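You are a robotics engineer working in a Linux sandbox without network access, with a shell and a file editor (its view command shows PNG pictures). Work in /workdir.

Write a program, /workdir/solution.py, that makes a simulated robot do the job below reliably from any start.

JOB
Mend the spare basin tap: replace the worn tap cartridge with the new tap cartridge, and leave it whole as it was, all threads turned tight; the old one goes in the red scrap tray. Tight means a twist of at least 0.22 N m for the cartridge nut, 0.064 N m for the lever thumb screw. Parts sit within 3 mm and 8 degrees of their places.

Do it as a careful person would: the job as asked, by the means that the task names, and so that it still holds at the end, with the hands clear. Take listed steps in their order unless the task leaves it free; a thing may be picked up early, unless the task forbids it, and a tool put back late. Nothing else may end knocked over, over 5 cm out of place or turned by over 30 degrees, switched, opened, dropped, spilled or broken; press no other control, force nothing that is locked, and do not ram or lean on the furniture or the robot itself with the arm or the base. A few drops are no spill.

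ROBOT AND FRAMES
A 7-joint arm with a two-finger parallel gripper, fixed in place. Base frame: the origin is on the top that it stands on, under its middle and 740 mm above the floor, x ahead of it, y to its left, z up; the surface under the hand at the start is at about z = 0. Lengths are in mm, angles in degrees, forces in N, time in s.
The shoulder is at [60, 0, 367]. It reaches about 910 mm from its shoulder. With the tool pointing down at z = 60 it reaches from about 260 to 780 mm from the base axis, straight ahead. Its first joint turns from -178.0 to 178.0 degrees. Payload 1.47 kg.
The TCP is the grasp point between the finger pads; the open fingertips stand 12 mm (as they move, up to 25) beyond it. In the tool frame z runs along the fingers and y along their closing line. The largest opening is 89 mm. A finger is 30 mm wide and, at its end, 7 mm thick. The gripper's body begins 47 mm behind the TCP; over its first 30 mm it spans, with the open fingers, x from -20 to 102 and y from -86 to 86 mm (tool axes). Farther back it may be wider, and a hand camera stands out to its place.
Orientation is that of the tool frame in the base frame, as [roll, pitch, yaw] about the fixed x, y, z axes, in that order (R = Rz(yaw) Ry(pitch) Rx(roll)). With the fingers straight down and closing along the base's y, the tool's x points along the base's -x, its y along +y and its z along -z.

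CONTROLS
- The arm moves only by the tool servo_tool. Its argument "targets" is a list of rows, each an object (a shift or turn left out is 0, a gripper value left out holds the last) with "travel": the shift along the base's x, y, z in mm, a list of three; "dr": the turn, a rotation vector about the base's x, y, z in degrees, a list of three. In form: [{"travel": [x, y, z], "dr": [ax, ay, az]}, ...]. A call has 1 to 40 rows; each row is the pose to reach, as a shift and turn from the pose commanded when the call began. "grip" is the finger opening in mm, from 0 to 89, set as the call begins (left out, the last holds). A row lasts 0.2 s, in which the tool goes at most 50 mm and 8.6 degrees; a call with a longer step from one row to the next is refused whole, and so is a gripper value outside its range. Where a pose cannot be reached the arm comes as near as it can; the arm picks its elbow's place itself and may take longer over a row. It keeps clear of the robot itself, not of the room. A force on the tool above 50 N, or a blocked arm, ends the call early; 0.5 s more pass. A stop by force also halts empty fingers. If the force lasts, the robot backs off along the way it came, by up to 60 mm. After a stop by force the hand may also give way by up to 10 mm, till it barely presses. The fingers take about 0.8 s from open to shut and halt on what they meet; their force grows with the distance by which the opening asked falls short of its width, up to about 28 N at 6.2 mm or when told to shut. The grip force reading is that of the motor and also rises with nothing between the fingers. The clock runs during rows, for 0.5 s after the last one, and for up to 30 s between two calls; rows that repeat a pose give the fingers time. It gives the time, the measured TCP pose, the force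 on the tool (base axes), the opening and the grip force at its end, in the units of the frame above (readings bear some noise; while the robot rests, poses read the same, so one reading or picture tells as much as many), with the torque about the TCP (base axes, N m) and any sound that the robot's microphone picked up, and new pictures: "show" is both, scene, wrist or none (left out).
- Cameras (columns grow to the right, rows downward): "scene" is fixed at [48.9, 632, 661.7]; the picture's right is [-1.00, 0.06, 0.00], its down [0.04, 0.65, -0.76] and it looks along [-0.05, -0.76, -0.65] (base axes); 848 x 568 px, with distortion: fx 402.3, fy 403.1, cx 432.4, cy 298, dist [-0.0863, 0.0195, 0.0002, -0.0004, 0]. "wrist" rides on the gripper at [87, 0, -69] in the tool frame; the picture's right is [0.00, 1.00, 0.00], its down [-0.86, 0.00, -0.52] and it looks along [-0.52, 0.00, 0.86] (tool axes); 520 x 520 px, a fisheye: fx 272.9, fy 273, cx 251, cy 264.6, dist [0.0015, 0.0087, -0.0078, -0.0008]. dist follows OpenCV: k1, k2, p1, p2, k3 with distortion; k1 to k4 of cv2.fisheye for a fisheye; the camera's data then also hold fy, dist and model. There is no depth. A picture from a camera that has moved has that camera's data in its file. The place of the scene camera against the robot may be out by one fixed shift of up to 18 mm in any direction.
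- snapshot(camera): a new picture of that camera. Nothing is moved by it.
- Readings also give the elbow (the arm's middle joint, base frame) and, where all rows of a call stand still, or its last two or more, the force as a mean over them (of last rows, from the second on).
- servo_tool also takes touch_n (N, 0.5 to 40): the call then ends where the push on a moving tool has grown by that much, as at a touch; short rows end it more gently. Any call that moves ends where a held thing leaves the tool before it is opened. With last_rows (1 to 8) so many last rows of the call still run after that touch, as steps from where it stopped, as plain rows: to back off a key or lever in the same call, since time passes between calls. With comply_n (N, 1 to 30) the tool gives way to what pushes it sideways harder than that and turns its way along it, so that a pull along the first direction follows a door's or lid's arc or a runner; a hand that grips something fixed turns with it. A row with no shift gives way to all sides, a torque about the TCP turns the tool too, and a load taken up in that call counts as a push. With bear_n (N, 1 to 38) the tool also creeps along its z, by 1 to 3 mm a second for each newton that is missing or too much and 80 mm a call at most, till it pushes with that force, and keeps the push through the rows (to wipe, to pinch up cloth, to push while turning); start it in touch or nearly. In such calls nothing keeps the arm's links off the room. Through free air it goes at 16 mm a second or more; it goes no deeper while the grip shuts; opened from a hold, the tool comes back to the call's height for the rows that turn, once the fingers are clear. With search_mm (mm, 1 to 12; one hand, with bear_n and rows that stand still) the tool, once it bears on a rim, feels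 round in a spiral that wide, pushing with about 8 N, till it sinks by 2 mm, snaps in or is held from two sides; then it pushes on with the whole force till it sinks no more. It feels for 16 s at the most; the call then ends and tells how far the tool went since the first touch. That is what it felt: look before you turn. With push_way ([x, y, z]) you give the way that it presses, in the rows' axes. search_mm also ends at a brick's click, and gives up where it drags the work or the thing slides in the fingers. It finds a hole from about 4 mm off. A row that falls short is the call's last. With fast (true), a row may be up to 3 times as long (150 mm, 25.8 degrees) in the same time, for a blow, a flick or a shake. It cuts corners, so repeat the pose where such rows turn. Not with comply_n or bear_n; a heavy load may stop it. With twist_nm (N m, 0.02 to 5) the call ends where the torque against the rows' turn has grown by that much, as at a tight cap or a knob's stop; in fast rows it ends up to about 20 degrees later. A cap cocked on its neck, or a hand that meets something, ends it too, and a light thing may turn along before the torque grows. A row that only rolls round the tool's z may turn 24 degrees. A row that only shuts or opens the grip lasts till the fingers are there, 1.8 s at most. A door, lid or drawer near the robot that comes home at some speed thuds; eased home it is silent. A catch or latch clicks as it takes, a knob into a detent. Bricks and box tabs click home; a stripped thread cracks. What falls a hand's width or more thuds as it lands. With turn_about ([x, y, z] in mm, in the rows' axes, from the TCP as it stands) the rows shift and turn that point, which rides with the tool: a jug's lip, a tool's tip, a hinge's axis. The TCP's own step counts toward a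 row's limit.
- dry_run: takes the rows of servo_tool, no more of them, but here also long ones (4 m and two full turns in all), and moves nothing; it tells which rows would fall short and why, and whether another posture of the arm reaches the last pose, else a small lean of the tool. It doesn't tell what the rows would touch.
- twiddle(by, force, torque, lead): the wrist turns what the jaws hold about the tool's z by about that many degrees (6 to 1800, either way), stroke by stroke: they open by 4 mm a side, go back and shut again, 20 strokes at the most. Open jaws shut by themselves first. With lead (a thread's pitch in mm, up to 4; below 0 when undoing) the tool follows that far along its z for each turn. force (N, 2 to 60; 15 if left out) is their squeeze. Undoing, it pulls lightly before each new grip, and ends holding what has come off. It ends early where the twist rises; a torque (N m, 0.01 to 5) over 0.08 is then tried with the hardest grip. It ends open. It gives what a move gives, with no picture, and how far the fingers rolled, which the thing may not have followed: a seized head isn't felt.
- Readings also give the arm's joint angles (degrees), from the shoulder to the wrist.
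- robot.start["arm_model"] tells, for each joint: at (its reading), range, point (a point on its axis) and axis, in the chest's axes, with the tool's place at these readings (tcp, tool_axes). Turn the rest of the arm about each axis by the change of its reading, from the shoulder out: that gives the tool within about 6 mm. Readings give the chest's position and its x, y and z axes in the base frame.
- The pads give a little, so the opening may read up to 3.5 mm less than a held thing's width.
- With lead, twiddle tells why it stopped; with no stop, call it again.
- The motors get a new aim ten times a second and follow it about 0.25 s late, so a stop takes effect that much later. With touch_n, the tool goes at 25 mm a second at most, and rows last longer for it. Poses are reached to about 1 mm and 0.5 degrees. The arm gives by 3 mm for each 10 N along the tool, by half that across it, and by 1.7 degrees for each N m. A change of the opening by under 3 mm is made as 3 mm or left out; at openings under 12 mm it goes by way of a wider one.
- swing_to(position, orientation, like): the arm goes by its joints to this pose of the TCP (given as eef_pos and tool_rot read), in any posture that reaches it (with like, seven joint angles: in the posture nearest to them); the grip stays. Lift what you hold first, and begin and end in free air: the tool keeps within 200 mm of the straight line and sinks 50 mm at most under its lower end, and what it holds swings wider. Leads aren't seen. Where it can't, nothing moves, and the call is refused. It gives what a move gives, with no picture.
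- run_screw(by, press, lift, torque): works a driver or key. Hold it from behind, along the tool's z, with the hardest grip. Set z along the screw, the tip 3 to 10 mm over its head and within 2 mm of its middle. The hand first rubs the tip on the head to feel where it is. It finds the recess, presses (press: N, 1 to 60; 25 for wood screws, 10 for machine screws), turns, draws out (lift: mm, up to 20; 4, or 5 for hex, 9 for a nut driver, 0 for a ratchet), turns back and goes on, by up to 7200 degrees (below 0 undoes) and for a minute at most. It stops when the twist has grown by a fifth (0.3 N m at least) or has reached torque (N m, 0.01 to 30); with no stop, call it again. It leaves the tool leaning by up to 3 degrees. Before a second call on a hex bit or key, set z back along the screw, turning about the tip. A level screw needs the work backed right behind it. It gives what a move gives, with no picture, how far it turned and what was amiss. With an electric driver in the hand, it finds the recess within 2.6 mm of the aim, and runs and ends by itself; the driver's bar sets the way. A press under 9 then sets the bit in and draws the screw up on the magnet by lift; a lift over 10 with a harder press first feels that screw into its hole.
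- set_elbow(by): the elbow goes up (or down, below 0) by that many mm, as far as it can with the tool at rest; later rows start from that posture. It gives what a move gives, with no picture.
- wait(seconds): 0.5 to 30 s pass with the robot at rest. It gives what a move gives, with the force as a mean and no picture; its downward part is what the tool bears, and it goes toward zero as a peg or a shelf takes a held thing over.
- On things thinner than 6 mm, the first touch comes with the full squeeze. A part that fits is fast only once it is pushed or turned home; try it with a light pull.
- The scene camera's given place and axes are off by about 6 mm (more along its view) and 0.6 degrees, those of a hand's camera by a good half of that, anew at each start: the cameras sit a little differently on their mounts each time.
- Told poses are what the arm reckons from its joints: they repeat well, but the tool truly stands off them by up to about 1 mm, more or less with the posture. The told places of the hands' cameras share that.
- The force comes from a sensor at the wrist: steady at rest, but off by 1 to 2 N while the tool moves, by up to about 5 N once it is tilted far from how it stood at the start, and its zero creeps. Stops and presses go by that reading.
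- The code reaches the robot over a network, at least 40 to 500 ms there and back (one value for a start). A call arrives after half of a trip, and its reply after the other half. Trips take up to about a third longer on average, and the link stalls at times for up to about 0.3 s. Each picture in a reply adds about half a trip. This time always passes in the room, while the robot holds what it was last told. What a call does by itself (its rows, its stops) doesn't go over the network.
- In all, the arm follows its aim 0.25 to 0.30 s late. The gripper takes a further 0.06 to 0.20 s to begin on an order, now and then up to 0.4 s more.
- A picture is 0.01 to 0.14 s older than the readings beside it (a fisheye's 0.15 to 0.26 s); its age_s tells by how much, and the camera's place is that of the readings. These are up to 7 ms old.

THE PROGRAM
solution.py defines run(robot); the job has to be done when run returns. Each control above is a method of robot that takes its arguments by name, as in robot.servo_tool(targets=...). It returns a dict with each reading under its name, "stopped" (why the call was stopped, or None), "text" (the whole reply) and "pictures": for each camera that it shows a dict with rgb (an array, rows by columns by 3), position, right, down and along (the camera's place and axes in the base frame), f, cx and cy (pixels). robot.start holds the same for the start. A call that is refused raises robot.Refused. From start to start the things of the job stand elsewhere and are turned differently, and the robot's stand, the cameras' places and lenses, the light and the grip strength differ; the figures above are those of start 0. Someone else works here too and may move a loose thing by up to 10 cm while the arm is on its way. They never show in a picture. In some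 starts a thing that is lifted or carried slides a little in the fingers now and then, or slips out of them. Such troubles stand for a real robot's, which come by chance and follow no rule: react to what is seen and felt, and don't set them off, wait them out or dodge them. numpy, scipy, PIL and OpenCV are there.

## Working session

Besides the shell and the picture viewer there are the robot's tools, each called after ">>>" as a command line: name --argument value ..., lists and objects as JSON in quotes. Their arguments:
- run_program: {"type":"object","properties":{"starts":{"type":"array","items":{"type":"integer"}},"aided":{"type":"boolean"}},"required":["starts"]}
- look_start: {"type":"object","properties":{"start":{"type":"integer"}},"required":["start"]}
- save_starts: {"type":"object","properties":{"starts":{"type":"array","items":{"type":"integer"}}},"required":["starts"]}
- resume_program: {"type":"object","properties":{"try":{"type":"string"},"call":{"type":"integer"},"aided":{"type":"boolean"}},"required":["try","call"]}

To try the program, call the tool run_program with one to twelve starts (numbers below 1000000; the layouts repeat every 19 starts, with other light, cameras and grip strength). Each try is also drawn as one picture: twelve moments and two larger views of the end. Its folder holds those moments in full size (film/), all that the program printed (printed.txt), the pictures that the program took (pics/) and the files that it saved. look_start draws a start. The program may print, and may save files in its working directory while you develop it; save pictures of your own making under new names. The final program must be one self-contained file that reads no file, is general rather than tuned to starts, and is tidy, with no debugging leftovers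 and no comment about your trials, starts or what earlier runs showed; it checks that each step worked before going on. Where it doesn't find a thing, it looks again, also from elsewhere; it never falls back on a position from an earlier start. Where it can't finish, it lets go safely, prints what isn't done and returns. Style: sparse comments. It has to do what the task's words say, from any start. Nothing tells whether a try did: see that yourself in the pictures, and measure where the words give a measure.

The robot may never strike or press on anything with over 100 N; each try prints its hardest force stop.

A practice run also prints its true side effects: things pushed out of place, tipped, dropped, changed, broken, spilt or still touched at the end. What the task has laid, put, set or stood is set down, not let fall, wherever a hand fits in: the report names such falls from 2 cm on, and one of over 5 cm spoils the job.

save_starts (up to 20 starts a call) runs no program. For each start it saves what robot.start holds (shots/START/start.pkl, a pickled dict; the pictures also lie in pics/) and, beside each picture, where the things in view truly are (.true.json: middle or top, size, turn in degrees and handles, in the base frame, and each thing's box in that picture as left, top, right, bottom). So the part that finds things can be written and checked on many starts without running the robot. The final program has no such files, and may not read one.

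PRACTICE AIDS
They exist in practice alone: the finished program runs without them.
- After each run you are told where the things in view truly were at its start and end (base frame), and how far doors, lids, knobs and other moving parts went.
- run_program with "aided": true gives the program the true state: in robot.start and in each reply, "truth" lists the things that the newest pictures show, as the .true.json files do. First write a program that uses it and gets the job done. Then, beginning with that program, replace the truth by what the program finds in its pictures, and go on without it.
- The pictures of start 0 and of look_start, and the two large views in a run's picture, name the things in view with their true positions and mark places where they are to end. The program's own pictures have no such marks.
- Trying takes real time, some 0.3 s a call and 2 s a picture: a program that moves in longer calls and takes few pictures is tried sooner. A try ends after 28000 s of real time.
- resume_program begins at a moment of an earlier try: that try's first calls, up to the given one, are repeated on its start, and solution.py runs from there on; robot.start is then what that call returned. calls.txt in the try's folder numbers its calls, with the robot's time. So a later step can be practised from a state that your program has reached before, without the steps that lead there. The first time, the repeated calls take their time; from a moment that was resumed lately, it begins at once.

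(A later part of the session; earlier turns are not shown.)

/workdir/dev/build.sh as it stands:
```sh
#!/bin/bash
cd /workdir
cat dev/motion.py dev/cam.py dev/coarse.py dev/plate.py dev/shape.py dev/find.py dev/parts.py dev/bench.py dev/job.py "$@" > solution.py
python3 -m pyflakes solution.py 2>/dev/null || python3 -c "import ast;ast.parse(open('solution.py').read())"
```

```bash
cd /workdir; sed -n 331,600p dev/job.py; cat dev/dbg.py dev/inject.py dev/show.py dev/stats.py
```

```text
        yaw, last = max(((rib + a + b, rib + a) for a in (0, 90, 180, 270) for b in (90, -90)), key=lambda yaws:
                        comfort(*yaws) - 0.02 * abs(wrap(yaws[1] - rib - 180)))
        if match < 0.75 or comfort(yaw, last) < -2:
            return False
        view = view_from(yaw, 118)
        before, place = place, fit_cartridge([view], [self.mat(view)], place)[0]
        if apart(place, before) > 4:
            return False
        hand.move(at(self.true_place(place, yaw), hand.p[2]), hold=0)
        self.lower_and_clasp(place[2] + NEW.hold, NEW.width)
        hand.release(NEW.width)
        hand.move(yaw=heading(last, place))
        self.lower_and_clasp(hand.p[2], NEW.width)
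        self.take_up(NEW, Pose(hand.p - NEW.hold * UP, turn(rib)))
        self.lift()
        return True

    def pick(self, part, pose):
        """Takes a part as it lies, so that the hand can turn it toward upright."""
        hand, z = self.hand, CARRY + 40
        hand.move(at(hand.p, max(hand.p[2], z)), hold=0)
        options = self.bench.grips(part, pose)
        place, yaw, lean, after, width = next((o for o in options[:40] if hand.reaches(*o[:3])), (None,) * 5)
        if place is None:
            raise Trouble('the hand cannot get at it')
        if lean == after:
            self.bench.awkward.append(place)
        self.travel(place, yaw, z, lean, grip=width + 18)
        self.lower_and_clasp(place[2], width)
        self.take_up(part, pose, after)
        self.lift()

    def topple(self, pose):
        """Tips the lever, which lies on its side, over onto its foot."""
        hand, axis = self.hand, way(bearing(pose.rot.apply(UP)))
        start = LEVER.shape.centre(pose) + 36 * axis + (FINGERTIP + 11) * UP
        yaw = max(bearing(axis) + np.array([0, 180]), key=lambda yaw: self.bench.comfort(LEVER, start, yaw))
        self.travel(start, yaw, grip=15)
        hand.move(start + 45 * UP, hold=0)
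        if not hand.touch(start[2], 3, 5):
            hand.move(start - 34 * axis, step=3, touch_n=6)

    def recover(self, part, relocate=False):
        """Finds a part that is astray; ends with it standing on the board, or in the hand if it is the worn one."""
        hand, bench = self.hand, self.bench
        for _ in range(6):
            pose = None
            if not bench.loose[part]:
                self.over_tap()
                over = self.feel_top(part, 45)
                hand.move(hand.p + 10 * UP, hold=0)
                if over > -3:
                    seen, pose = self.inspect(part, at(bench.axis, part.seat + part.top + over), np.max)
                    pose = pose if seen > 0.1 else None
                if -3 < over < part.rests + 1 and (not pose or tilt(pose.rot) < 12 or part.width == 10):
                    self.take_off(part, over, bearing(pose.rot.apply((-1, 0, 0))) if pose and part is LEVER else None)
            if not hand.load:
                pose = pose or self.search(part)
                aloft = pose.place[2] > TRAY_RIM + 40
                bench.loose[part] = None if aloft else pose
                if bench.in_tray(part, pose) if part is WORN else tilt(pose.rot) < 10 and not (aloft or relocate):
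                    return
                if part is LEVER and abs(pose.rot.apply((0, 1, 0))[2]) > 0.8 and not aloft:
                    self.topple(pose)
                    continue
                self.pick(part, pose)
            if part is WORN and hand.load < 30:
                return
            usual, relocate = self.held.usual, False
            self.park()
            if usual:
                return
        raise Trouble('it could not be stood upright')

    # The tap

    def comes_away(self):
        """Pulls lightly on what the fingers hold; twice, as a strain that eases can end the first pull."""
        hand, z = self.hand, self.hand.p[2] + 7
        return any(hand.move(at(hand.p, z), step=2, touch_n=force, hold=0) for force in (3, 5))

    def unscrew(self, part, z):
        hand, axis = self.hand, self.bench.axis
        middle, highest = bearing(axis) - 180, part.seat + part.hold + 4 * part.pitch
        for stroke in range(8):
            if self.comes_away() and abs(hand.opening - part.width) < 4:
                return
            hand.move(at(axis, z), grip=part.width + 14, hold=0)
            hand.move(at(axis, z), middle - 140, spin=24, fast=True, hold=0)
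            if not hand.clasp(part.width):
                break
            z = min(z + part.pitch * 280 / 360, highest)
            hand.move(at(axis, z), middle + 140, spin=24, fast=True, hold=0, twist_nm=0.2 if stroke else 2)
        hand.release(part.width)
        raise Trouble('it does not come off its thread')

    def take_off(self, part, over=0., yaw=None):
        z = part.seat + part.hold + over
        self.over_tap(yaw, grip=part.width + 18)
        self.bench.loose[part] = None
        self.lower_and_clasp(z, part.width)
        if part.pitch:
            self.unscrew(part, z)
        self.take_up(part)
        self.lift()

    def scrap(self):
        hand, bench, (part, grip, lean, _) = self.hand, self.bench, self.held
        self.over_tray()
        yaw, z = hand.yaw, self.carry_height()
        self.travel(bench.tray.middle - attitude(yaw, lean).apply(part.shape.centre(grip)), yaw, z, lean)
        pose = self.put_down(TRAY_Z)
        self.over_tray()
        if not bench.in_tray(part, pose):
            raise Trouble('it is not in the tray')

    def lower_on(self, part):
        """Lowers the held part over the tap, a little to the side each time, till it goes in."""
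        hand, bench = self.hand, self.bench
        askew = bearing((DOWN * self.held.grip.rot).apply((1, 0, 0)))
        self.over_tap(bench.front - askew)
        yaw, z = heading(bench.front - askew, bench.axis), part.seat + part.hold
        clear = z + part.free + 10
        if part is SCREW:  # its hole is shallow, so the depth is taken against the lever's top beside it
            hand.move(at(bench.axis + 9 * way(yaw), clear), yaw)
            hand.touch(z, 3, 3)
            z = hand.pos[2] - (LEVER.seat + LEVER.top - SCREW.seat)
            hand.move(at(hand.p, clear), hold=0)
        for dx, dy in PECKS:
            hand.move(at(bench.axis + dx * way(yaw) + dy * way(yaw + 90), clear), yaw)
            hand.touch(z - 4, 3, 3)
            if part.rests < hand.pos[2] - z < part.entered:
                hand.bear(5, WIGGLE)
            if hand.pos[2] - z < part.rests:
                return hand.release(part.width)
            clear = max(z + part.free, hand.pos[2] + 4)
            hand.move(at(hand.p, clear), step=8, hold=0)
        raise Trouble('it does not go on')

    def press_home(self, part):
        hand = self.hand
        over = self.feel_top(part)
        for _ in range(3):
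            if not -2 < over < part.rests + 2:
                break
            hand.bear(26)
            over = self.feel_top(part, 6)
            if over < 0.6:
                break
        if abs(over) > 1:
            raise Trouble('it does not go home')

    def holds_twist(self, part):
        """Leans on a thread in small steps and tells whether it bears the twist."""
        hand = self.hand
        rest, firm = hand.twist, False
        if hand.clasp(part.width):
            for _ in range(10):
                hand.move(yaw=hand.yaw - 15 / part.width - 0.2)
                firm = hand.twist - rest >= part.tight
                if firm:
                    break
        hand.release(part.width)
        return firm

    def screw_home(self, part):
        hand, axis, z = self.hand, self.bench.axis, part.seat + part.hold
        hand.move(at(axis, z + 2.5 * part.pitch))
        for _ in range(6):
            stopped = not hand.do('twiddle', by=720, force=20, lead=part.pitch, torque=1.1 * part.tight)
            if hand.opening < part.width / 2:
                raise Trouble('it is not between the fingers')
            hand.move(at(axis, max(hand.p[2], z)))
            if stopped and self.holds_twist(part):
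                if abs(self.feel_top(part)) > 1.5:
                    raise Trouble('it went tight before it was home')
                return
        raise Trouble('it does not turn tight')

    # The steps

    def find_tap(self, again):
        self.locate_tap()
        self.centre_on_tap()

    def remove(self, part, again):
        if part in self.bench.loose:
            self.recover(part)
        else:
            self.take_off(part)
        if self.hand.load:
            self.scrap() if part is WORN else self.park()

    def fit(self, part, again):
        bench = self.bench
        for attempt in range(again, again + 5):
            if attempt or not bench.loose[part] or tilt(bench.loose[part].rot) > 10:
                self.recover(part, attempt % 3 == 2)
            if self.take_cartridge() if part is NEW else self.take(part, 10 if attempt else 3.5):
                break
        else:
            raise Trouble('it could not be picked up')
        self.lower_on(part)
        self.screw_home(part) if part.pitch else self.press_home(part)
        if part is LEVER:
            self.over_tap(grip=60)
            seen = self.sight(part, bench.seated(part), 5)
            if seen and abs(wrap(bearing(seen.rot.apply((1, 0, 0))) - bench.front)) > 7:
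                raise Trouble('it does not point along the spout')
        del bench.loose[part]

    def withdraw(self):
        """Sets down whatever the hand holds and takes the hand clear."""
        hand = self.hand
        for attempt in range(6):
            try:
                if hand.load and attempt < 4:
                    self.park()
                elif hand.load:
                    self.put_down(self.bench.floor(hand.p))
                elif hand.opening > 3 and hand.last['grasp_force'] > 10:
                    hand.release(hand.opening)
                if hand.move(at(hand.p, max(hand.p[2], CARRY + 30)), step=15):
                    return
            except (Trouble, self.robot.Refused):
                continue

    def attend(self, step, *args):
        """Tries a step till it works; gives None, or what went wrong last."""
        for again in range(6):
            try:
                return step(*args, again)
            except (Trouble, self.robot.Refused) as trouble:
                reason = str(trouble)
                self.withdraw()
        return reason


def run(robot):
    job = Job(robot)
    steps = [('find the tap', job.find_tap)]
    steps += [('take off the ' + part.name, job.remove, part) for part in (SCREW, LEVER, DOME, NUT)]
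    steps += [('put the worn cartridge in the tray', job.remove, WORN)]
    steps += [('fit the ' + part.name, job.fit, part) for part in (NEW, NUT, DOME, LEVER, SCREW)]
    for count, (task, *step) in enumerate(steps):
        reason = job.attend(*step)
        if reason:
            print('Not done: %s (%s)' % (task, reason), *(later[0] for later in steps[count + 1:]), sep='; ')
            return
    job.withdraw()
    print('The tap is mended.')


import pickle, sys, traceback, builtins, time
np.set_printoptions(precision=2, suppress=True)
_n = [0]
def log(*a):
    with open('log.txt', 'a') as f: builtins.print(*a, file=f)
def print(*a, **k):
    log(*a); builtins.print(*a, **k)
def _short(r):
    return [l for l in r['text'].split('\n') if not l.startswith(('chest','elbow','joint','t:','eef','tool_rot','wrist_f','moment','opening','grasp_f','stopped','mean force','stops so far'))]
def _who():
    f = sys._getframe(2); names = []
    while f and len(names) < 3:
        if f.f_code.co_name not in ('move', 'do', 'call', '_call', 'run', 'attend', '_run', 'wrapped', '<module>', '<genexpr>', '<listcomp>', 'send', '<lambda>') and f.f_code.co_filename == _who.__code__.co_filename: names.append(f.f_code.co_name)
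        f = f.f_back
    return '<'.join(names)
def _truth(r):
    T = {t['name']: t for t in r.get('truth', [])}
    return T, '; '.join(f"{k.replace('tap ','').replace('cartridge','c').replace('lever thumb ','')} {[round(c,1) for c in t['centre']]} y{t['yaw']:.0f} t{t['tilt']}".replace('.0','').replace(', ',',') for k, t in T.items() if 'centre' in t and not any(w in k for w in ('board', 'leaflet', 'shirt')))
class Proxy:
    job = None
    def __init__(self, robot):
        self.robot, self.start, self.Refused = robot, robot.start, robot.Refused
        pickle.dump(dict(robot.start), open('start.pkl', 'wb'))
    def send(self, name, **args):
        extra = {k: v for k, v in args.items() if k != 'targets'}
        try:
            r = getattr(self.robot, name)(**args)
        except self.Refused as e:
            log('REFUSED', _who(), name, extra, str(e)[:300]); raise
        _n[0] += 1
        with open('replies.pkl', 'ab') as f: pickle.dump((name, args, {k: v for k, v in r.items() if k != 'pictures'}), f)
        if name == 'snapshot':
            T, text = _truth(r); log(f'#{_n[0]} look {_who()}', text); j = Proxy.job
            pickle.dump(dict(pic=r['pictures']['wrist'], p=j.hand.pos, rot=j.hand.last['tool_rot'], truth=T, opening=j.hand.opening, mount=j.mount, who=_who()), open(f'v{_n[0]:03d}.pkl', 'wb'))
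        elif name == 'dry_run':
            log(f'#{_n[0]} dry_run {_who()}', r['text'][:400].replace('\n', ' | '))
        else:
            log(f"#{_n[0]} {_who()} {name if name != 'servo_tool' else ''}{extra or ''} t{r['t']} p{r['eef_pos']} r{r['tool_rot']} F{r['wrist_force']} M{r['moment']} op{r['opening']}/{r['grasp_force']} j7 {r['joint angles'][6]} {(r['stopped'] or '').replace('the force on the tool changed by as much as was asked','touch').split('; the commanded')[0][:130]} {_short(r) or ''}")
        return r
    def call(self, name, **args):
        return self.send(name, **args)
    def __getattr__(self, name):
        return lambda **args: self.call(name, **args)
def _pose(p):
    return p and f'{p.place} tilt {tilt(p.rot):.0f} axis {bearing(p.rot.apply(UP)):.0f} x {bearing(p.rot.apply((1,0,0))):.1f}'
def _trace(name, show=lambda r: r):
    fn = globals()[name]
    def wrapped(*a, **k):
        r = fn(*a, **k); log('   =', name, show(r)); return r
    globals()[name] = wrapped
def _trace_m(name, show, cls=None):
    cls = cls or Job
    fn = getattr(cls, name)
    def wrapped(self, *a, **k):
        t = time.process_time()
        try:
            r = fn(self, *a, **k)
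        except Trouble as e:
            if name in ('fit', 'remove', 'find_tap'): print('TROUBLE', name, [getattr(x, 'name', x) for x in a], e, 'call', _n[0])
            raise
        log('   ==', name, [x.name for x in a if isinstance(x, Part)], show(self, r), 'cpu %.1f' % (time.process_time() - t)); return r
    setattr(cls, name, wrapped)
_trace('find_board'); _trace('find_plate'); _trace('fit_plate', lambda r: r[:3]); _trace('fit_cartridge'); _trace('quality')
_trace_m('locate_tap', lambda s, r: (s.bench.axis, s.bench.front, s.mount[:3], np.degrees(s.mount[3:]), s.bench.tray, _pose(s.bench.loose[NEW])))
_trace_m('centre_on_tap', lambda s, r: (s.bench.axis, s.offset, s.hand.rise))
_trace_m('sight', lambda s, r: (_pose(r), list(s.errors.values())))
_trace_m('search', lambda s, r: _pose(r))
_trace('fit_pose', lambda r: (round(r[0], 1), _pose(r[1])))
_trace_m('inspect', lambda s, r: (r[0], _pose(r[1])))
_trace_m('put_down', lambda s, r: _pose(r))
_trace_m('over_tap', lambda s, r: (s.bench.axis, s.bench.front))
_trace_m('over_tray', lambda s, r: s.bench.tray)
_trace_m('grips', lambda s, r: r[:3], Bench)
_trace_m('free_places', lambda s, r: r[:2], Bench)
for _name in ('feel_top', 'holds_twist', 'fit', 'remove', 'find_tap', 'take', 'take_cartridge', 'recover', 'lower_on', 'topple'): _trace_m(_name, lambda s, r: r)
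_init = Job.__init__
def _new_init(self, robot):
    _init(self, robot); Proxy.job = self
Job.__init__ = _new_init
_run = run
def run(robot):
    try:
        _run(Proxy(robot))
    except Exception:
        print(traceback.format_exc())


class _Inject:
    chance, most = 0.35, 4
    count, rng, wait = 0, None, None
_take_up = Job.take_up
def _new_take_up(self, part, *a, **k):
    _take_up(self, part, *a, **k)
    I = _Inject
    I.rng = I.rng or np.random.default_rng(int(abs(sum(self.robot.start['pictures']['scene']['position'])) * 10))
    I.wait = I.rng.uniform(1.6, 7.5) if self.held.usual and I.count < I.most and I.rng.random() < I.chance else None
Job.take_up = _new_take_up
def _call(self, name, **args):
    I, hand = _Inject, Proxy.job.hand
    if name != 'servo_tool' or not hand.load or I.wait is None:
        return self.send(name, **args)
    rows = args['targets']
    k = max(int(I.wait / 0.2), 0)
    if k >= len(rows):
        I.wait -= 0.2 * len(rows) + 0.7
        return self.send(name, **args)
    I.wait = None; I.count += 1
    rest = rows[k:k + 4]
    if k:
        r = self.send(name, **{**args, 'targets': rows[:k]})
        if r['stopped']: return r
        t0, r0 = np.array(rows[k - 1].get('travel', [0, 0, 0])), Rot.from_rotvec(rows[k - 1]['dr'], degrees=True)
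        rest = [{'travel': (np.array(w.get('travel', [0, 0, 0])) - t0).tolist(), 'dr': (Rot.from_rotvec(w['dr'], degrees=True) * r0.inv()).as_rotvec(degrees=True).tolist()} for w in rest]
    print('DROP', Proxy.job.held.part.name, 'call', _n[0])
    self.send(name, **{**args, 'targets': rest + rest[-1:] * 3, 'grip': hand.load + 7})
    return self.send(name, targets=[{}], grip=0)
Proxy.call = _call
import sys,re
d,a,b=sys.argv[1],int(sys.argv[2]),int(sys.argv[3]); key=sys.argv[4] if len(sys.argv)>4 else ''; skip=sys.argv[5].split(',') if len(sys.argv)>5 else []
n=0; last=None
for l in open('/workdir/runs/%s/log.txt'%d):
    l=l.rstrip(); m=re.match(r'#(\d+) ',l)
    if m: n=int(m.group(1))
    if not a<=n<=b: continue
    if m and ' look ' in l[:14]:
        t='; '.join(x for x in re.findall(r'[a-z ]+ \[[^;]*',l.split(' ',3)[3] if len(l.split(' ',3))>3 else '') if any(k in x for k in key.split(',')))
        if t!=last and t: print('#%d look'%n,t); last=t
        continue
    if re.match(r'#\d+ look_from',l) or '= fit_plate' in l or any(s in l for s in skip): continue
    l=re.sub(r'np\.float64\(([-\d]+\.?\d{0,2})\d*\)',r'\1',l).replace('array(','').replace('])',']'); l=re.sub(r'(\d\.\d\d)\d+',r'\1',l); l=re.sub(r' cpu 0\.\d| j7 \S+| t\d+\.\d|(?<=\d)\.0(?=[,\]])','',l); l=re.sub(r' +',' ',l).replace(', ',',')
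    if '== sight' in l: l=re.sub(r',\[\[.*','',l)
    print(l[:260])
import sys,re,glob
seat={'new cartridge':164,'cartridge nut':141,'dome':140,'lever':174,'thumb screw':195}
for d in sorted(glob.glob(sys.argv[1]+'*')):
    L=open(d+'/log.txt').read().split('\n'); rise=0; cur=[]; out=[]; tops=[]
    for l in L:
        if '== centre_on_tap' in l: rise=float(re.findall(r'[-\d.]+(?=\)+ cpu)',l)[0])
        if re.search(r'(touch|bear)<lower_on',l): cur.append((float(re.search(r'p\[([^\]]*)\]',l).group(1).split(',')[2])-rise,'b' if 'bear<' in l else ''))
        m=re.search(r"== lower_on \['(.*)'\]",l)
        if m: out.append(m.group(1)[-4:]+' '+','.join('%.1f%s'%(z-seat[m.group(1)],b) for z,b in cur)); cur=[]
        m=re.search(r"== feel_top \['(.*)'\] (\S+)",l)
        if m: tops.append('%s%.1f'%(m.group(1).split()[-1][0].upper(),float(m.group(2))))
    tw=[re.search(r'M\[[^\]]*, ([^,\]]*)\]',l).group(1) for l in L if re.match(r'#\d+ (<lambda><)?holds_twist',l)]
    print(d[-7:],'rise %.1f'%rise,' | '.join(out),'\n        ',' '.join(tops),'TW',' '.join(tw))
```

```bash
cd /workdir; dev/build.sh dev/dbg.py; cp solution.py dev/old/sol_019.py; wc -l solution.py
```

```text
1357 solution.py
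```

>>> run_program --starts '[62,63,64,65,66,67,68,69,70,71,72,73]' --aided true

```text
start 62: the program ran to its end; ended at 635 s after 316 calls; force stops 0; side effects: none; picture: runs/019_start62/film.png
truly, at the start (base frame, mm): new tap cartridge middle [525.0, 128.0, 45.0], turned 33.0 degrees; tap dome middle [640.0, -24.0, 127.0], turned 135.0 degrees; tap lever middle [663.0, -1.0, 162.0], turned 135.0 degrees; lever thumb screw middle [640.0, -24.0, 172.0], turned 135.0 degrees; red scrap tray inside top [489.0, 222.0, 16.0], turned -148.0 degrees; red scrap tray middle [489.0, 222.0, 23.0], turned -148.0 degrees
truly, at the end (base frame, mm): tap dome middle [640.0, -24.0, 127.0], turned 135.0 degrees; tap lever middle [663.0, -2.0, 162.0], turned 133.0 degrees; lever thumb screw middle [640.0, -24.0, 172.0], turned 88.0 degrees; worn tap cartridge middle [493.0, 225.0, 49.0], turned 135.0 degrees; red scrap tray inside top [489.0, 222.0, 16.0], turned -148.0 degrees; spare basin tap middle [667.0, 3.0, 66.0], turned 135.0 degrees; tap repair board middle [650.0, -14.0, 6.0], turned 135.0 degrees; tap leaflet middle [442.0, -247.0, 133.0], turned 142.0 degrees; red scrap tray middle [489.0, 222.0, 23.0], turned -148.0 degrees
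The tap is mended.

start 63: the program ran to its end; ended at 645 s after 324 calls; force stops 0; side effects: none; picture: runs/019_start63/film.png
truly, at the start (base frame, mm): new tap cartridge middle [454.0, 80.0, 45.0], turned 21.0 degrees; tap dome middle [605.0, -60.0, 127.0], turned 135.0 degrees; tap lever middle [628.0, -37.0, 162.0], turned 135.0 degrees; lever thumb screw middle [605.0, -60.0, 172.0], turned 135.0 degrees; red scrap tray inside top [353.0, 142.0, 16.0], turned 135.0 degrees; tap leaflet middle [367.0, -226.0, 133.0], turned 140.0 degrees
truly, at the end (base frame, mm): tap dome middle [604.0, -59.0, 127.0], turned 135.0 degrees; tap lever middle [628.0, -37.0, 162.0], turned 134.0 degrees; lever thumb screw middle [604.0, -60.0, 172.0], turned 90.0 degrees; worn tap cartridge middle [355.0, 145.0, 49.0], turned 135.0 degrees; red scrap tray inside top [353.0, 142.0, 16.0], turned 135.0 degrees; spare basin tap middle [631.0, -33.0, 66.0], turned 135.0 degrees; tap repair board middle [615.0, -49.0, 6.0], turned 135.0 degrees; tap leaflet middle [367.0, -226.0, 133.0], turned 140.0 degrees; red scrap tray middle [353.0, 142.0, 23.0], turned 135.0 degrees
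The tap is mended.

start 64: the program ran to its end; ended at 693 s after 314 calls; force stops 0; side effects: none; picture: runs/019_start64/film.png
truly, at the start (base frame, mm): new tap cartridge middle [395.0, 180.0, 45.0], turned 0.0 degrees; tap dome middle [569.0, 46.0, 127.0], turned 135.0 degrees; tap lever middle [592.0, 69.0, 162.0], turned 135.0 degrees; lever thumb screw middle [569.0, 46.0, 172.0], turned 135.0 degrees; red scrap tray inside top [318.0, 247.0, 16.0], turned 135.0 degrees; tap leaflet middle [313.0, -202.0, 133.0], turned 132.0 degrees; spare basin tap middle [596.0, 73.0, 66.0], turned 135.0 degrees; tap repair board middle [580.0, 57.0, 6.0], turned 135.0 degrees; red scrap tray middle [318.0, 247.0, 23.0], turned 135.0 degrees
truly, at the end (base frame, mm): tap dome middle [569.0, 46.0, 127.0], turned 135.0 degrees; tap lever middle [592.0, 69.0, 162.0], turned 135.0 degrees; lever thumb screw middle [569.0, 46.0, 172.0], turned 72.0 degrees; worn tap cartridge middle [323.0, 251.0, 49.0], turned 134.0 degrees; red scrap tray inside top [318.0, 248.0, 16.0], turned 135.0 degrees; spare basin tap middle [596.0, 73.0, 66.0], turned 135.0 degrees; tap repair board middle [580.0, 57.0, 6.0], turned 135.0 degrees; tap leaflet middle [313.0, -202.0, 133.0], turned 132.0 degrees; red scrap tray middle [318.0, 248.0, 23.0], turned 135.0 degrees
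The tap is mended.

start 65: the program ran to its end; ended at 729 s after 312 calls; force stops 0; side effects: none; picture: runs/019_start65/film.png
truly, at the start (base frame, mm): new tap cartridge middle [275.0, 565.0, 45.0], turned 3.0 degrees; tap dome middle [520.0, 485.0, 127.0], turned 180.0 degrees; tap lever middle [520.0, 518.0, 162.0], turned 180.0 degrees; lever thumb screw middle [520.0, 485.0, 172.0], turned 180.0 degrees; red scrap tray inside top [200.0, 450.0, 16.0], turned 180.0 degrees; red scrap tray middle [200.0, 450.0, 23.0], turned 180.0 degrees; spare basin tap middle [520.0, 523.0, 66.0], turned 180.0 degrees; tap leaflet middle [471.0, 135.0, 133.0], turned 172.0 degrees; tap repair board middle [520.0, 500.0, 6.0], turned 180.0 degrees
truly, at the end (base frame, mm): tap dome middle [520.0, 485.0, 127.0], turned -180.0 degrees; tap lever middle [520.0, 517.0, 162.0], turned -180.0 degrees; lever thumb screw middle [520.0, 485.0, 172.0], turned 133.0 degrees; worn tap cartridge middle [201.0, 453.0, 49.0], turned 180.0 degrees; red scrap tray inside top [200.0, 450.0, 16.0], turned -180.0 degrees; spare basin tap middle [520.0, 523.0, 66.0], turned -180.0 degrees; tap repair board middle [520.0, 500.0, 6.0], turned 180.0 degrees; tap leaflet middle [471.0, 135.0, 133.0], turned 172.0 degrees; red scrap tray middle [200.0, 450.0, 23.0], turned -180.0 degrees
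The tap is mended.

start 66: the program ran to its end; ended at 651 s after 328 calls; force stops 0; side effects: none; picture: runs/019_start66/film.png
truly, at the start (base frame, mm): new tap cartridge middle [571.0, 37.0, 45.0], turned 10.0 degrees; tap dome middle [711.0, -24.0, 127.0], turned 135.0 degrees; tap lever middle [734.0, -1.0, 162.0], turned 135.0 degrees; lever thumb screw middle [711.0, -24.0, 172.0], turned 135.0 degrees; red scrap tray inside top [546.0, 212.0, 16.0], turned -73.0 degrees; red scrap tray middle [546.0, 212.0, 23.0], turned -73.0 degrees
truly, at the end (base frame, mm): tap dome middle [711.0, -25.0, 127.0], turned 134.0 degrees; tap lever middle [734.0, -2.0, 162.0], turned 135.0 degrees; lever thumb screw middle [711.0, -25.0, 172.0], turned 87.0 degrees; worn tap cartridge middle [553.0, 214.0, 49.0], turned 135.0 degrees; red scrap tray inside top [546.0, 212.0, 16.0], turned -73.0 degrees; spare basin tap middle [738.0, 2.0, 66.0], turned 135.0 degrees; tap repair board middle [721.0, -14.0, 6.0], turned 135.0 degrees; tap leaflet middle [478.0, -242.0, 133.0], turned 119.0 degrees; red scrap tray middle [546.0, 212.0, 23.0], turned -73.0 degrees
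The tap is mended.

start 67: the program ran to its end; ended at 799 s after 377 calls; force stops 0; side effects: none; picture: runs/019_start67/film.png
truly, at the start (base frame, mm): new tap cartridge middle [593.0, 220.0, 45.0], turned -90.0 degrees; tap dome middle [605.0, 11.0, 127.0], turned 135.0 degrees; tap lever middle [628.0, 34.0, 162.0], turned 135.0 degrees; lever thumb screw middle [605.0, 11.0, 172.0], turned 135.0 degrees; red scrap tray inside top [353.0, 212.0, 16.0], turned 135.0 degrees
truly, at the end (base frame, mm): tap dome middle [604.0, 11.0, 127.0], turned 135.0 degrees; tap lever middle [627.0, 34.0, 162.0], turned 135.0 degrees; lever thumb screw middle [604.0, 11.0, 172.0], turned 86.0 degrees; worn tap cartridge middle [357.0, 216.0, 49.0], turned 135.0 degrees; red scrap tray inside top [353.0, 213.0, 16.0], turned 135.0 degrees; spare basin tap middle [631.0, 38.0, 66.0], turned 135.0 degrees; tap repair board middle [615.0, 22.0, 6.0], turned 135.0 degrees; tap leaflet middle [337.0, -182.0, 133.0], turned 142.0 degrees; red scrap tray middle [353.0, 213.0, 23.0], turned 135.0 degrees
TROUBLE fit ['new cartridge', 0] the tap is not clearly seen call 212
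The tap is mended.

start 68: the program ran to its end; ended at 655 s after 319 calls; force stops 0; side effects: none; picture: runs/019_start68/film.png
truly, at the start (base frame, mm): new tap cartridge middle [519.0, 144.0, 45.0], turned 44.0 degrees; tap dome middle [675.0, 11.0, 127.0], turned 135.0 degrees; tap lever middle [698.0, 34.0, 162.0], turned 135.0 degrees; lever thumb screw middle [675.0, 11.0, 172.0], turned 135.0 degrees; red scrap tray inside top [424.0, 212.0, 16.0], turned 135.0 degrees; tap leaflet middle [496.0, -214.0, 133.0], turned 129.0 degrees
truly, at the end (base frame, mm): tap dome middle [675.0, 11.0, 127.0], turned 135.0 degrees; tap lever middle [699.0, 33.0, 162.0], turned 134.0 degrees; lever thumb screw middle [675.0, 11.0, 172.0], turned 83.0 degrees; worn tap cartridge middle [428.0, 211.0, 49.0], turned 135.0 degrees; red scrap tray inside top [424.0, 212.0, 16.0], turned 135.0 degrees; spare basin tap middle [702.0, 38.0, 66.0], turned 135.0 degrees; tap repair board middle [686.0, 21.0, 6.0], turned 135.0 degrees; tap leaflet middle [496.0, -214.0, 133.0], turned 129.0 degrees; red scrap tray middle [424.0, 212.0, 23.0], turned 135.0 degrees
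The tap is mended.

start 69: the program ran to its end; ended at 1113 s after 441 calls; force stops 0; side effects: none; picture: runs/019_start69/film.png
truly, at the start (base frame, mm): new tap cartridge middle [353.0, 474.0, 45.0], turned -102.0 degrees; tap dome middle [520.0, 485.0, 127.0], turned 180.0 degrees; tap lever middle [520.0, 518.0, 162.0], turned 180.0 degrees; lever thumb screw middle [520.0, 485.0, 172.0], turned 180.0 degrees; red scrap tray inside top [249.0, 530.0, 16.0], turned 145.0 degrees; red scrap tray middle [249.0, 530.0, 23.0], turned 145.0 degrees; tap leaflet middle [494.0, 166.0, 133.0], turned 164.0 degrees
truly, at the end (base frame, mm): new tap cartridge middle [520.0, 486.0, 127.0], turned 180.0 degrees; tap dome middle [520.0, 485.0, 127.0], turned 180.0 degrees; tap lever middle [151.0, 561.0, 27.0], turned 177.0 degrees; lever thumb screw middle [380.0, 564.0, 22.0], turned 126.0 degrees; worn tap cartridge middle [252.0, 540.0, 49.0], turned -179.0 degrees; red scrap tray inside top [248.0, 536.0, 16.0], turned 146.0 degrees; red scrap tray middle [248.0, 536.0, 23.0], turned 146.0 degrees; spare basin tap middle [520.0, 523.0, 66.0], turned -180.0 degrees; tap repair board middle [520.0, 500.0, 6.0], turned -180.0 degrees
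TROUBLE fit ['lever', 0] it is not between the fingers call 286
TROUBLE fit ['lever', 1] it is not between the fingers call 311
TROUBLE fit ['lever', 2] it is not between the fingers call 335
TROUBLE fit ['lever', 3] it is not between the fingers call 391
TROUBLE fit ['lever', 4] it is not between the fingers call 416
TROUBLE fit ['lever', 5] it is not between the fingers call 440
Not done: fit the lever (it is not between the fingers); fit the thumb screw

start 70: the program ran to its end; ended at 738 s after 343 calls; force stops 0; side effects: none; picture: runs/019_start70/film.png
truly, at the start (base frame, mm): new tap cartridge middle [537.0, 181.0, 45.0], turned 180.0 degrees; tap dome middle [640.0, 46.0, 127.0], turned 135.0 degrees; tap lever middle [663.0, 69.0, 162.0], turned 135.0 degrees; lever thumb screw middle [640.0, 46.0, 172.0], turned 135.0 degrees; red scrap tray inside top [389.0, 248.0, 16.0], turned 135.0 degrees; tap leaflet middle [403.0, -167.0, 133.0], turned 126.0 degrees
truly, at the end (base frame, mm): tap dome middle [640.0, 46.0, 127.0], turned -96.0 degrees; tap lever middle [662.0, 70.0, 162.0], turned 136.0 degrees; lever thumb screw middle [640.0, 46.0, 172.0], turned 96.0 degrees; worn tap cartridge middle [394.0, 251.0, 49.0], turned 135.0 degrees; red scrap tray inside top [389.0, 248.0, 16.0], turned 135.0 degrees; spare basin tap middle [667.0, 73.0, 66.0], turned 135.0 degrees; tap repair board middle [651.0, 57.0, 6.0], turned 135.0 degrees; tap leaflet middle [403.0, -167.0, 133.0], turned 126.0 degrees; red scrap tray middle [389.0, 248.0, 23.0], turned 135.0 degrees
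The tap is mended.

start 71: the program ran to its end; ended at 845 s after 440 calls; force stops 0; side effects: none; picture: runs/019_start71/film.png
truly, at the start (base frame, mm): new tap cartridge middle [545.0, 50.0, 45.0], turned 72.0 degrees; tap dome middle [605.0, -60.0, 127.0], turned 135.0 degrees; tap lever middle [628.0, -37.0, 162.0], turned 135.0 degrees; lever thumb screw middle [605.0, -60.0, 172.0], turned 135.0 degrees; red scrap tray inside top [353.0, 142.0, 16.0], turned 135.0 degrees; tap leaflet middle [383.0, -278.0, 133.0], turned 138.0 degrees
truly, at the end (base frame, mm): tap dome middle [604.0, -60.0, 127.0], turned 135.0 degrees; tap lever middle [627.0, -36.0, 162.0], turned 135.0 degrees; lever thumb screw middle [604.0, -60.0, 172.0], turned 65.0 degrees; worn tap cartridge middle [357.0, 144.0, 49.0], turned 135.0 degrees; red scrap tray inside top [353.0, 142.0, 16.0], turned 135.0 degrees; spare basin tap middle [631.0, -33.0, 66.0], turned 135.0 degrees; tap repair board middle [615.0, -49.0, 6.0], turned 135.0 degrees; tap leaflet middle [383.0, -278.0, 133.0], turned 138.0 degrees; red scrap tray middle [353.0, 142.0, 23.0], turned 135.0 degrees
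TROUBLE fit ['cartridge nut', 0] the arm did not get there call 235
TROUBLE fit ['cartridge nut', 1] the arm did not get there call 255
The tap is mended.

start 72: the program ran to its end; ended at 708 s after 325 calls; force stops 0; side effects: none; picture: runs/019_start72/film.png
truly, at the start (base frame, mm): new tap cartridge middle [479.0, 125.0, 45.0], turned -3.0 degrees; tap dome middle [534.0, 11.0, 127.0], turned 135.0 degrees; tap lever middle [557.0, 34.0, 162.0], turned 135.0 degrees; lever thumb screw middle [534.0, 11.0, 172.0], turned 135.0 degrees; red scrap tray inside top [283.0, 212.0, 16.0], turned 135.0 degrees; spare basin tap middle [561.0, 38.0, 66.0], turned 135.0 degrees; tap repair board middle [544.0, 21.0, 6.0], turned 135.0 degrees
truly, at the end (base frame, mm): tap dome middle [534.0, 11.0, 127.0], turned 141.0 degrees; tap lever middle [556.0, 34.0, 162.0], turned 135.0 degrees; lever thumb screw middle [534.0, 11.0, 172.0], turned 82.0 degrees; worn tap cartridge middle [288.0, 216.0, 49.0], turned 135.0 degrees; red scrap tray inside top [283.0, 212.0, 16.0], turned 135.0 degrees; spare basin tap middle [561.0, 38.0, 66.0], turned 135.0 degrees; tap repair board middle [544.0, 21.0, 6.0], turned 135.0 degrees; tap leaflet middle [357.0, -263.0, 133.0], turned 127.0 degrees; red scrap tray middle [283.0, 212.0, 23.0], turned 135.0 degrees
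The tap is mended.

start 73: the program ran to its end; ended at 1089 s after 492 calls; force stops 0; side effects: none; picture: runs/019_start73/film.png
truly, at the start (base frame, mm): new tap cartridge middle [565.0, 334.0, 45.0], turned -112.0 degrees; tap dome middle [605.0, 82.0, 127.0], turned 135.0 degrees; tap lever middle [628.0, 105.0, 162.0], turned 135.0 degrees; lever thumb screw middle [605.0, 82.0, 172.0], turned 135.0 degrees; red scrap tray inside top [353.0, 283.0, 16.0], turned 135.0 degrees; tap leaflet middle [386.0, -148.0, 133.0], turned 153.0 degrees
truly, at the end (base frame, mm): tap dome middle [604.0, 82.0, 127.0], turned 135.0 degrees; tap lever middle [627.0, 105.0, 162.0], turned 134.0 degrees; lever thumb screw middle [604.0, 82.0, 172.0], turned 62.0 degrees; worn tap cartridge middle [360.0, 284.0, 49.0], turned 135.0 degrees; red scrap tray inside top [353.0, 283.0, 16.0], turned 135.0 degrees; spare basin tap middle [631.0, 109.0, 66.0], turned 135.0 degrees; tap repair board middle [615.0, 92.0, 6.0], turned 135.0 degrees; tap leaflet middle [386.0, -148.0, 133.0], turned 153.0 degrees; red scrap tray middle [353.0, 283.0, 23.0], turned 135.0 degrees
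The tap is mended.
```

```bash
cd /workdir; grep -n "== \(fit\|remove\|find_tap\)\|TROUBLE" runs/019_start69/log.txt | cut -c1-120; python3 dev/show.py 019_start69 40 100 "lever" | head -90
```

```text
40:   == find_tap [] None cpu 2.5
95:   == remove ['thumb screw'] None cpu 0.4
117:   == remove ['lever'] None cpu 0.3
139:   == remove ['dome'] None cpu 0.3
194:   == remove ['cartridge nut'] None cpu 0.4
219:   == remove ['worn cartridge'] None cpu 0.3
262:   == fit ['new cartridge'] None cpu 3.3
298:   == fit ['cartridge nut'] None cpu 0.3
329:   == fit ['dome'] None cpu 0.2
378:TROUBLE fit ['lever', 0] it is not between the fingers call 286
420:TROUBLE fit ['lever', 1] it is not between the fingers call 311
459:TROUBLE fit ['lever', 2] it is not between the fingers call 335
560:TROUBLE fit ['lever', 3] it is not between the fingers call 391
602:TROUBLE fit ['lever', 4] it is not between the fingers call 416
641:TROUBLE fit ['lever', 5] it is not between the fingers call 440
#40 unscrew<take_off<remove {'fast': True} p[519,486.7,195.4] r[179.6,0,-97.1] F[-0.2,0.2,0] M[-0.03,-0.03,0] op35.6/0.1
#41 clasp<unscrew<take_off {'grip': 0} p[519.1,485.9,195.4] r[179.6,-0.1,-97] F[-2.2,-1.2,0.5] M[0,-0.03,0.01] op21.6/26.0
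#42 unscrew<take_off<remove {'fast': True,'twist_nm': 2} p[519.3,486.3,196] r[179.7,-0.2,43.3] F[0.1,0.5,-0.2] M[-0.13,-0.13,-0.01] op21.6/25.9
#43 unscrew<take_off<remove {'fast': True,'twist_nm': 2} p[519.5,486,196.4] r[179.7,-0.5,-176.9] F[-3,-2.7,0.8] M[0.07,0.01,-0.01] op21.6/25.9
#44 comes_away<unscrew<take_off {'touch_n': 3} p[519.4,485.9,196.4] r[179.7,-0.4,-177] F[-0.6,-0.3,-0.2] M[0.01,0,-0.01] op21.6/26.1 stopped in row 3: touch
#45 comes_away<unscrew<take_off {'touch_n': 5} p[519.3,486,196.5] r[179.8,-0.2,-177] F[-0.8,-0.7,-0.1] M[0.11,0.03,-0.01] op21.6/26.3 stopped in row 4: touch
#46 unscrew<take_off<remove {'grip': 36} p[520,486.6,196.4] r[-179.8,0.2,-177] F[0.1,-0.1,0] M[0.01,0.03,-0.01] op35.6/0.1
#47 unscrew<take_off<remove {'fast': True} p[520.4,486,195.7] r[-179.6,0.3,42.8] F[0.2,-0.4,0.1] M[0.06,0.03,0] op35.6/0.0
#48 unscrew<take_off<remove {'fast': True} p[520,486.1,196.4] r[-179.9,0.6,-97.2] F[0.1,-0.3,-0.3] M[0.05,0.01,0] op35.6/0.1
#49 clasp<unscrew<take_off {'grip': 0} p[519.3,486.7,196.3] r[-180,0.6,-96.6] F[-2.2,0.3,0.4] M[0,0.04,-0.02] op21.3/25.7
#50 unscrew<take_off<remove {'fast': True,'twist_nm': 0.2} p[519.1,485.7,196.9] r[-179.7,0.6,43.2] F[-2.8,-0.8,1.4] M[0.04,0.1,-0.01] op21.3/25.5
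#51 unscrew<take_off<remove {'fast': True,'twist_nm': 0.2} p[520,486.1,197] r[-179.9,0.5,-176.6] F[-0.8,1.6,-0.1] M[-0.15,-0.1,-0.02] op21.3/26.2
#52 comes_away<unscrew<take_off {'touch_n': 3} p[520,486.1,197] r[-179.8,0.5,-176.7] F[-0.3,1.3,-0.3] M[-0.1,0,0] op21.3/26.2 stopped in row 3: touch
#53 comes_away<unscrew<take_off {'touch_n': 5} p[520,486.1,197] r[-179.8,0.4,-176.7] F[-0.7,0.7,-0.5] M[-0.05,-0.04,-0.02] op21.3/25.9 stopped in row 4: touch
#54 unscrew<take_off<remove {'grip': 36} p[519.4,486.7,197.3] r[180,-0.4,-176.7] F[0,-0.1,-0.5] M[0.01,0.01,-0.01] op36.4/0.0
#55 unscrew<take_off<remove {'fast': True} p[518.9,486.7,197.3] r[-180,-0.3,43.1] F[-0.2,0,-0.3] M[-0.01,-0.03,0] op36.4/0.0
#56 unscrew<take_off<remove {'fast': True} p[520,486.1,196.8] r[179.8,-0.3,-97.3] F[-0.4,-0.4,0.4] M[0.05,-0.08,0] op36.4/0.0
#57 clasp<unscrew<take_off {'grip': 0} p[519.5,486.5,197.1] r[179.7,-0.3,-97.2] F[-0.8,-0.1,0.1] M[0.01,-0.06,-0.01] op22.1/26.6
#58 unscrew<take_off<remove {'fast': True,'twist_nm': 0.2} p[519.2,486.1,197.5] r[179.6,-0.3,43] F[0.2,0.1,-0.1] M[-0.11,-0.17,0.01] op22.1/25.9
#59 unscrew<take_off<remove {'fast': True,'twist_nm': 0.2} p[519.6,485.9,198] r[179.8,-0.2,-176.7] F[0,-2.8,0.3] M[0.1,-0.04,0.01] op22.1/26.4
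#60 comes_away<unscrew<take_off {'touch_n': 3} p[519.6,485.9,198] r[179.8,-0.2,-176.9] F[-0.1,-1.9,-0.1] M[0.06,-0.05,0.02] op22.1/26.3 stopped in row 3: touch
#61 comes_away<unscrew<take_off {'touch_n': 5} p[519.6,485.9,198] r[179.7,-0.2,-177] F[0,-1.7,0] M[0.08,-0.03,0] op22.1/26.1 stopped in row 4: touch
#62 unscrew<take_off<remove {'grip': 36} p[518.9,486.8,198.1] r[-179.9,0.1,-177] F[-0.7,-0.1,-0.3] M[0.01,-0.1,0] op35.6/0.0
#63 unscrew<take_off<remove {'fast': True} p[519.6,486.4,197] r[180,0,42.9] F[-0.4,0.4,-0.3] M[-0.06,-0.07,-0.01] op35.6/0.1
#64 unscrew<take_off<remove {'fast': True} p[519.2,486.9,198] r[-179.6,0.2,-97.2] F[0,-0.1,0.1] M[0.01,0,0] op35.6/0.0
#65 clasp<unscrew<take_off {'grip': 0} p[519.2,486.9,197.5] r[-179.6,0.2,-96.9] F[1.2,0.2,0.1] M[-0.01,-0.01,-0.01] op22.1/26.3
#66 unscrew<take_off<remove {'fast': True,'twist_nm': 0.2} p[518.8,485.8,197.8] r[179.9,0.1,43.6] F[-2.2,-3.4,1.3] M[-0.03,-0.06,-0.02] op22.1/25.3
#67 unscrew<take_off<remove {'fast': True,'twist_nm': 0.2} p[519.8,486.6,198.5] r[-179.7,0.2,-177] F[1.1,-1.7,0.1] M[-0.01,-0.12,-0.01] op22.1/25.8
#68 comes_away<unscrew<take_off {'touch_n': 3} p[518.5,486.6,205.8] r[-179.8,0.1,-177] F[-0.1,-0.2,-0.3] M[0.02,-0.02,0] op22.1/26.2
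#69 lift<take_off<remove {'touch_n': 14} p[519.1,486.7,225.7] r[-179.8,0.2,-177] F[-0.2,0.1,0.3] M[-0.02,-0.03,-0.01] op22.1/25.8
#70 lift<take_off<remove p[519,486.5,225.2] r[-179.8,0.1,-177] F[-0.2,-0.1,0] M[0,-0.04,-0.01] op22.1/26.6
 == free_places ['thumb screw'] [([380.,564.,45.],269.87),([380.,544.,45.],239.87)]
#71 travel<park<remove p[379.5,564.7,219.7] r[-179.7,0.3,89.8] F[-0.1,-0.3,-0.1] M[0.04,-0.01,0] op22.1/25.8
#72 put_down<park<remove p[379.6,563.8,104.8] r[-179.8,0,89.9] F[-0.4,0.3,-0.4] M[-0.05,-0.06,0] op22.1/25.9
#73 touch<put_down<park {'touch_n': 3} p[380.1,564.5,61.4] r[-179.9,0,89.8] F[-0.1,-0.1,0.2] M[0.01,-0.02,0] op22.1/25.6
#74 touch<put_down<park {'touch_n': 2} p[379.3,564.2,45.7] r[-179.9,0.1,89.9] F[0.1,-0.6,0.3] M[0.09,-0.02,-0.01] op22.1/26.2 stopped in row 9: touch
#75 release<put_down<park {'grip': 40.1} p[379.3,564.2,45.6] r[-179.9,0.1,89.9] F[-0.1,-0.5,-0.1] M[0.08,-0.02,0] op40.3/0.1
#76 put_down<park<remove p[379.7,564.6,100.5] r[-179.9,0,89.9] F[-0.1,-0.2,-0.3] M[0.02,-0.02,-0.01] op40.3/0.1
 == put_down [] [379.3 564.2 12. ] tilt 0 axis 135 x 89.9
#77 look  lever [520,518,162] y-180 t0
 = quality 0.35
 == sight ['thumb screw'] ('[381.1 565.85 12. ] tilt 0 axis 135 x 89.9',[]
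 == remove ['thumb screw'] None
#78 travel<over_tap<take_off p[379.1,564.3,218.7] r[-179.8,0.1,89.9] F[0,-0.5,-0.6] M[0.07,0,-0.01] op40.3/0.1
#79 travel<over_tap<take_off {'grip': 60} p[519.9,485.9,220.1] r[-179.9,0,89.9] F[0,-0.2,-0.2] M[0.02,0,0] op59.5/0.0
 == over_tap [] ([519.86,486.28,0. ],89.88)
#81 lower_and_clasp<take_off<remove p[519.8,485.8,219] r[-179.9,0,89.9] F[0,0,-0.1] M[0,0,0] op59.5/0.1
#82 touch<lower_and_clasp<take_off {'touch_n': 4} p[519.8,486.4,174] r[-179.9,0,89.9] F[-0.1,-0.2,-0.1] M[0.02,-0.02,0] op59.5/0.0
#83 clasp<lower_and_clasp<take_off {'grip': 0} p[519.6,486.4,174.1] r[-179.8,0,89.9] F[-0.3,0,0] M[0,-0.04,0] op42.1/25.6
#84 lift<take_off<remove {'touch_n': 14} p[519.7,486.3,194.6] r[-179.8,0,89.9] F[0,-0.2,-1.2] M[0.01,0.01,0] op42.1/25.8 ['heard: pop']
#85 lift<take_off<remove p[519.6,486.7,221] r[-179.8,0,89.9] F[-0.3,-0.2,-0.8] M[0.02,-0.05,-0.01] op42.1/25.9
 == free_places ['lever'] [([140.,434.,39.],269.88),([180.,434.,39.],299.88)]
#86 travel<park<remove p[140,434.2,219.7] r[-179.8,0.1,89.9] F[0,0.3,-1.2] M[-0.06,-0.01,-0.01] op42.1/25.7
#87 put_down<park<remove p[140.5,434.6,99] r[-179.8,0,89.9] F[-0.4,0.2,-1] M[-0.02,-0.06,0] op42.1/26.2
#88 touch<put_down<park {'touch_n': 3} p[140.2,434.6,55.3] r[-179.8,0.1,89.9] F[0.1,-0.1,-1.5] M[0,0,0] op42.1/25.6
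#89 touch<put_down<park {'touch_n': 2} p[140,434.3,39.5] r[-179.8,0.1,89.9] F[-0.2,0.2,0.2] M[-0.07,-0.02,0] op42.1/25.5 stopped in row 9: touch
#90 release<put_down<park {'grip': 60.1} p[139.9,434.3,39.5] r[179.8,-0.2,89.9] F[-0.5,-0.1,-0.1] M[0,-0.08,0] op60.3/0.1
#91 put_down<park<remove p[140.4,433.9,94.4] r[179.8,-0.2,89.9] F[0,-0.1,-0.4] M[0.02,0,0] op60.3/0.0
 == put_down [] [140. 434.3 12. ] tilt 0 axis 80 x 89.9
#92 look  lever [141,466,27] y-180 t0
 = quality 0.24
 == sight ['lever'] ('[141.85 434.65 12. ] tilt 0 axis 80 x 89.9'
 == remove ['lever'] None
#93 travel<over_tap<take_off p[139.8,433.8,220.8] r[179.8,-0.3,89.9] F[0.1,-0.4,-0.2] M[0.05,0.01,-0.01] op60.3/0.0
#94 travel<over_tap<take_off {'grip': 66} p[520,485.3,219.9] r[180,-0.2,89.9] F[-0.1,-0.5,-0.4] M[0.07,-0.02,-0.02] op66.3/0.0
 == over_tap [] ([520.13,486.7 ,0. ],89.74)
#96 lower_and_clasp<take_off<remove p[520.2,485.8,184.8] r[180,-0.1,89.9] F[-0.2,-0.3,-0.5] M[0.04,-0.03,-0.01] op66.3/0.1
#97 touch<lower_and_clasp<take_off {'touch_n': 4} p[520.5,486.4,140.2] r[179.9,-0.2,89.9] F[-0.2,-0.2,-0.2] M[0.02,-0.03,0] op66.3/0.1
#98 clasp<lower_and_clasp<take_off {'grip': 0} p[519.9,486.4,140.4] r[-179.9,-0.2,90] F[-1.8,0.3,-0.1] M[-0.01,-0.02,-0.01] op48.9/26.1 ['heard: pop']
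#99 lift<take_off<remove {'touch_n': 14} p[520.2,486.1,159.9] r[-179.9,-0.2,90] F[-0.6,0.2,-0.5] M[-0.02,-0.01,0] op48.9/25.6
#100 lift<take_off<remove p[520.1,486.1,220.5] r[-179.9,-0.2,90] F[-0.2,0.1,-0.3] M[-0.02,-0.03,-0.01] op48.9/25.9
 == free_places ['dome'] [([230.,434.,45.],269.74),([310.,604.,45.],239.74)]
```

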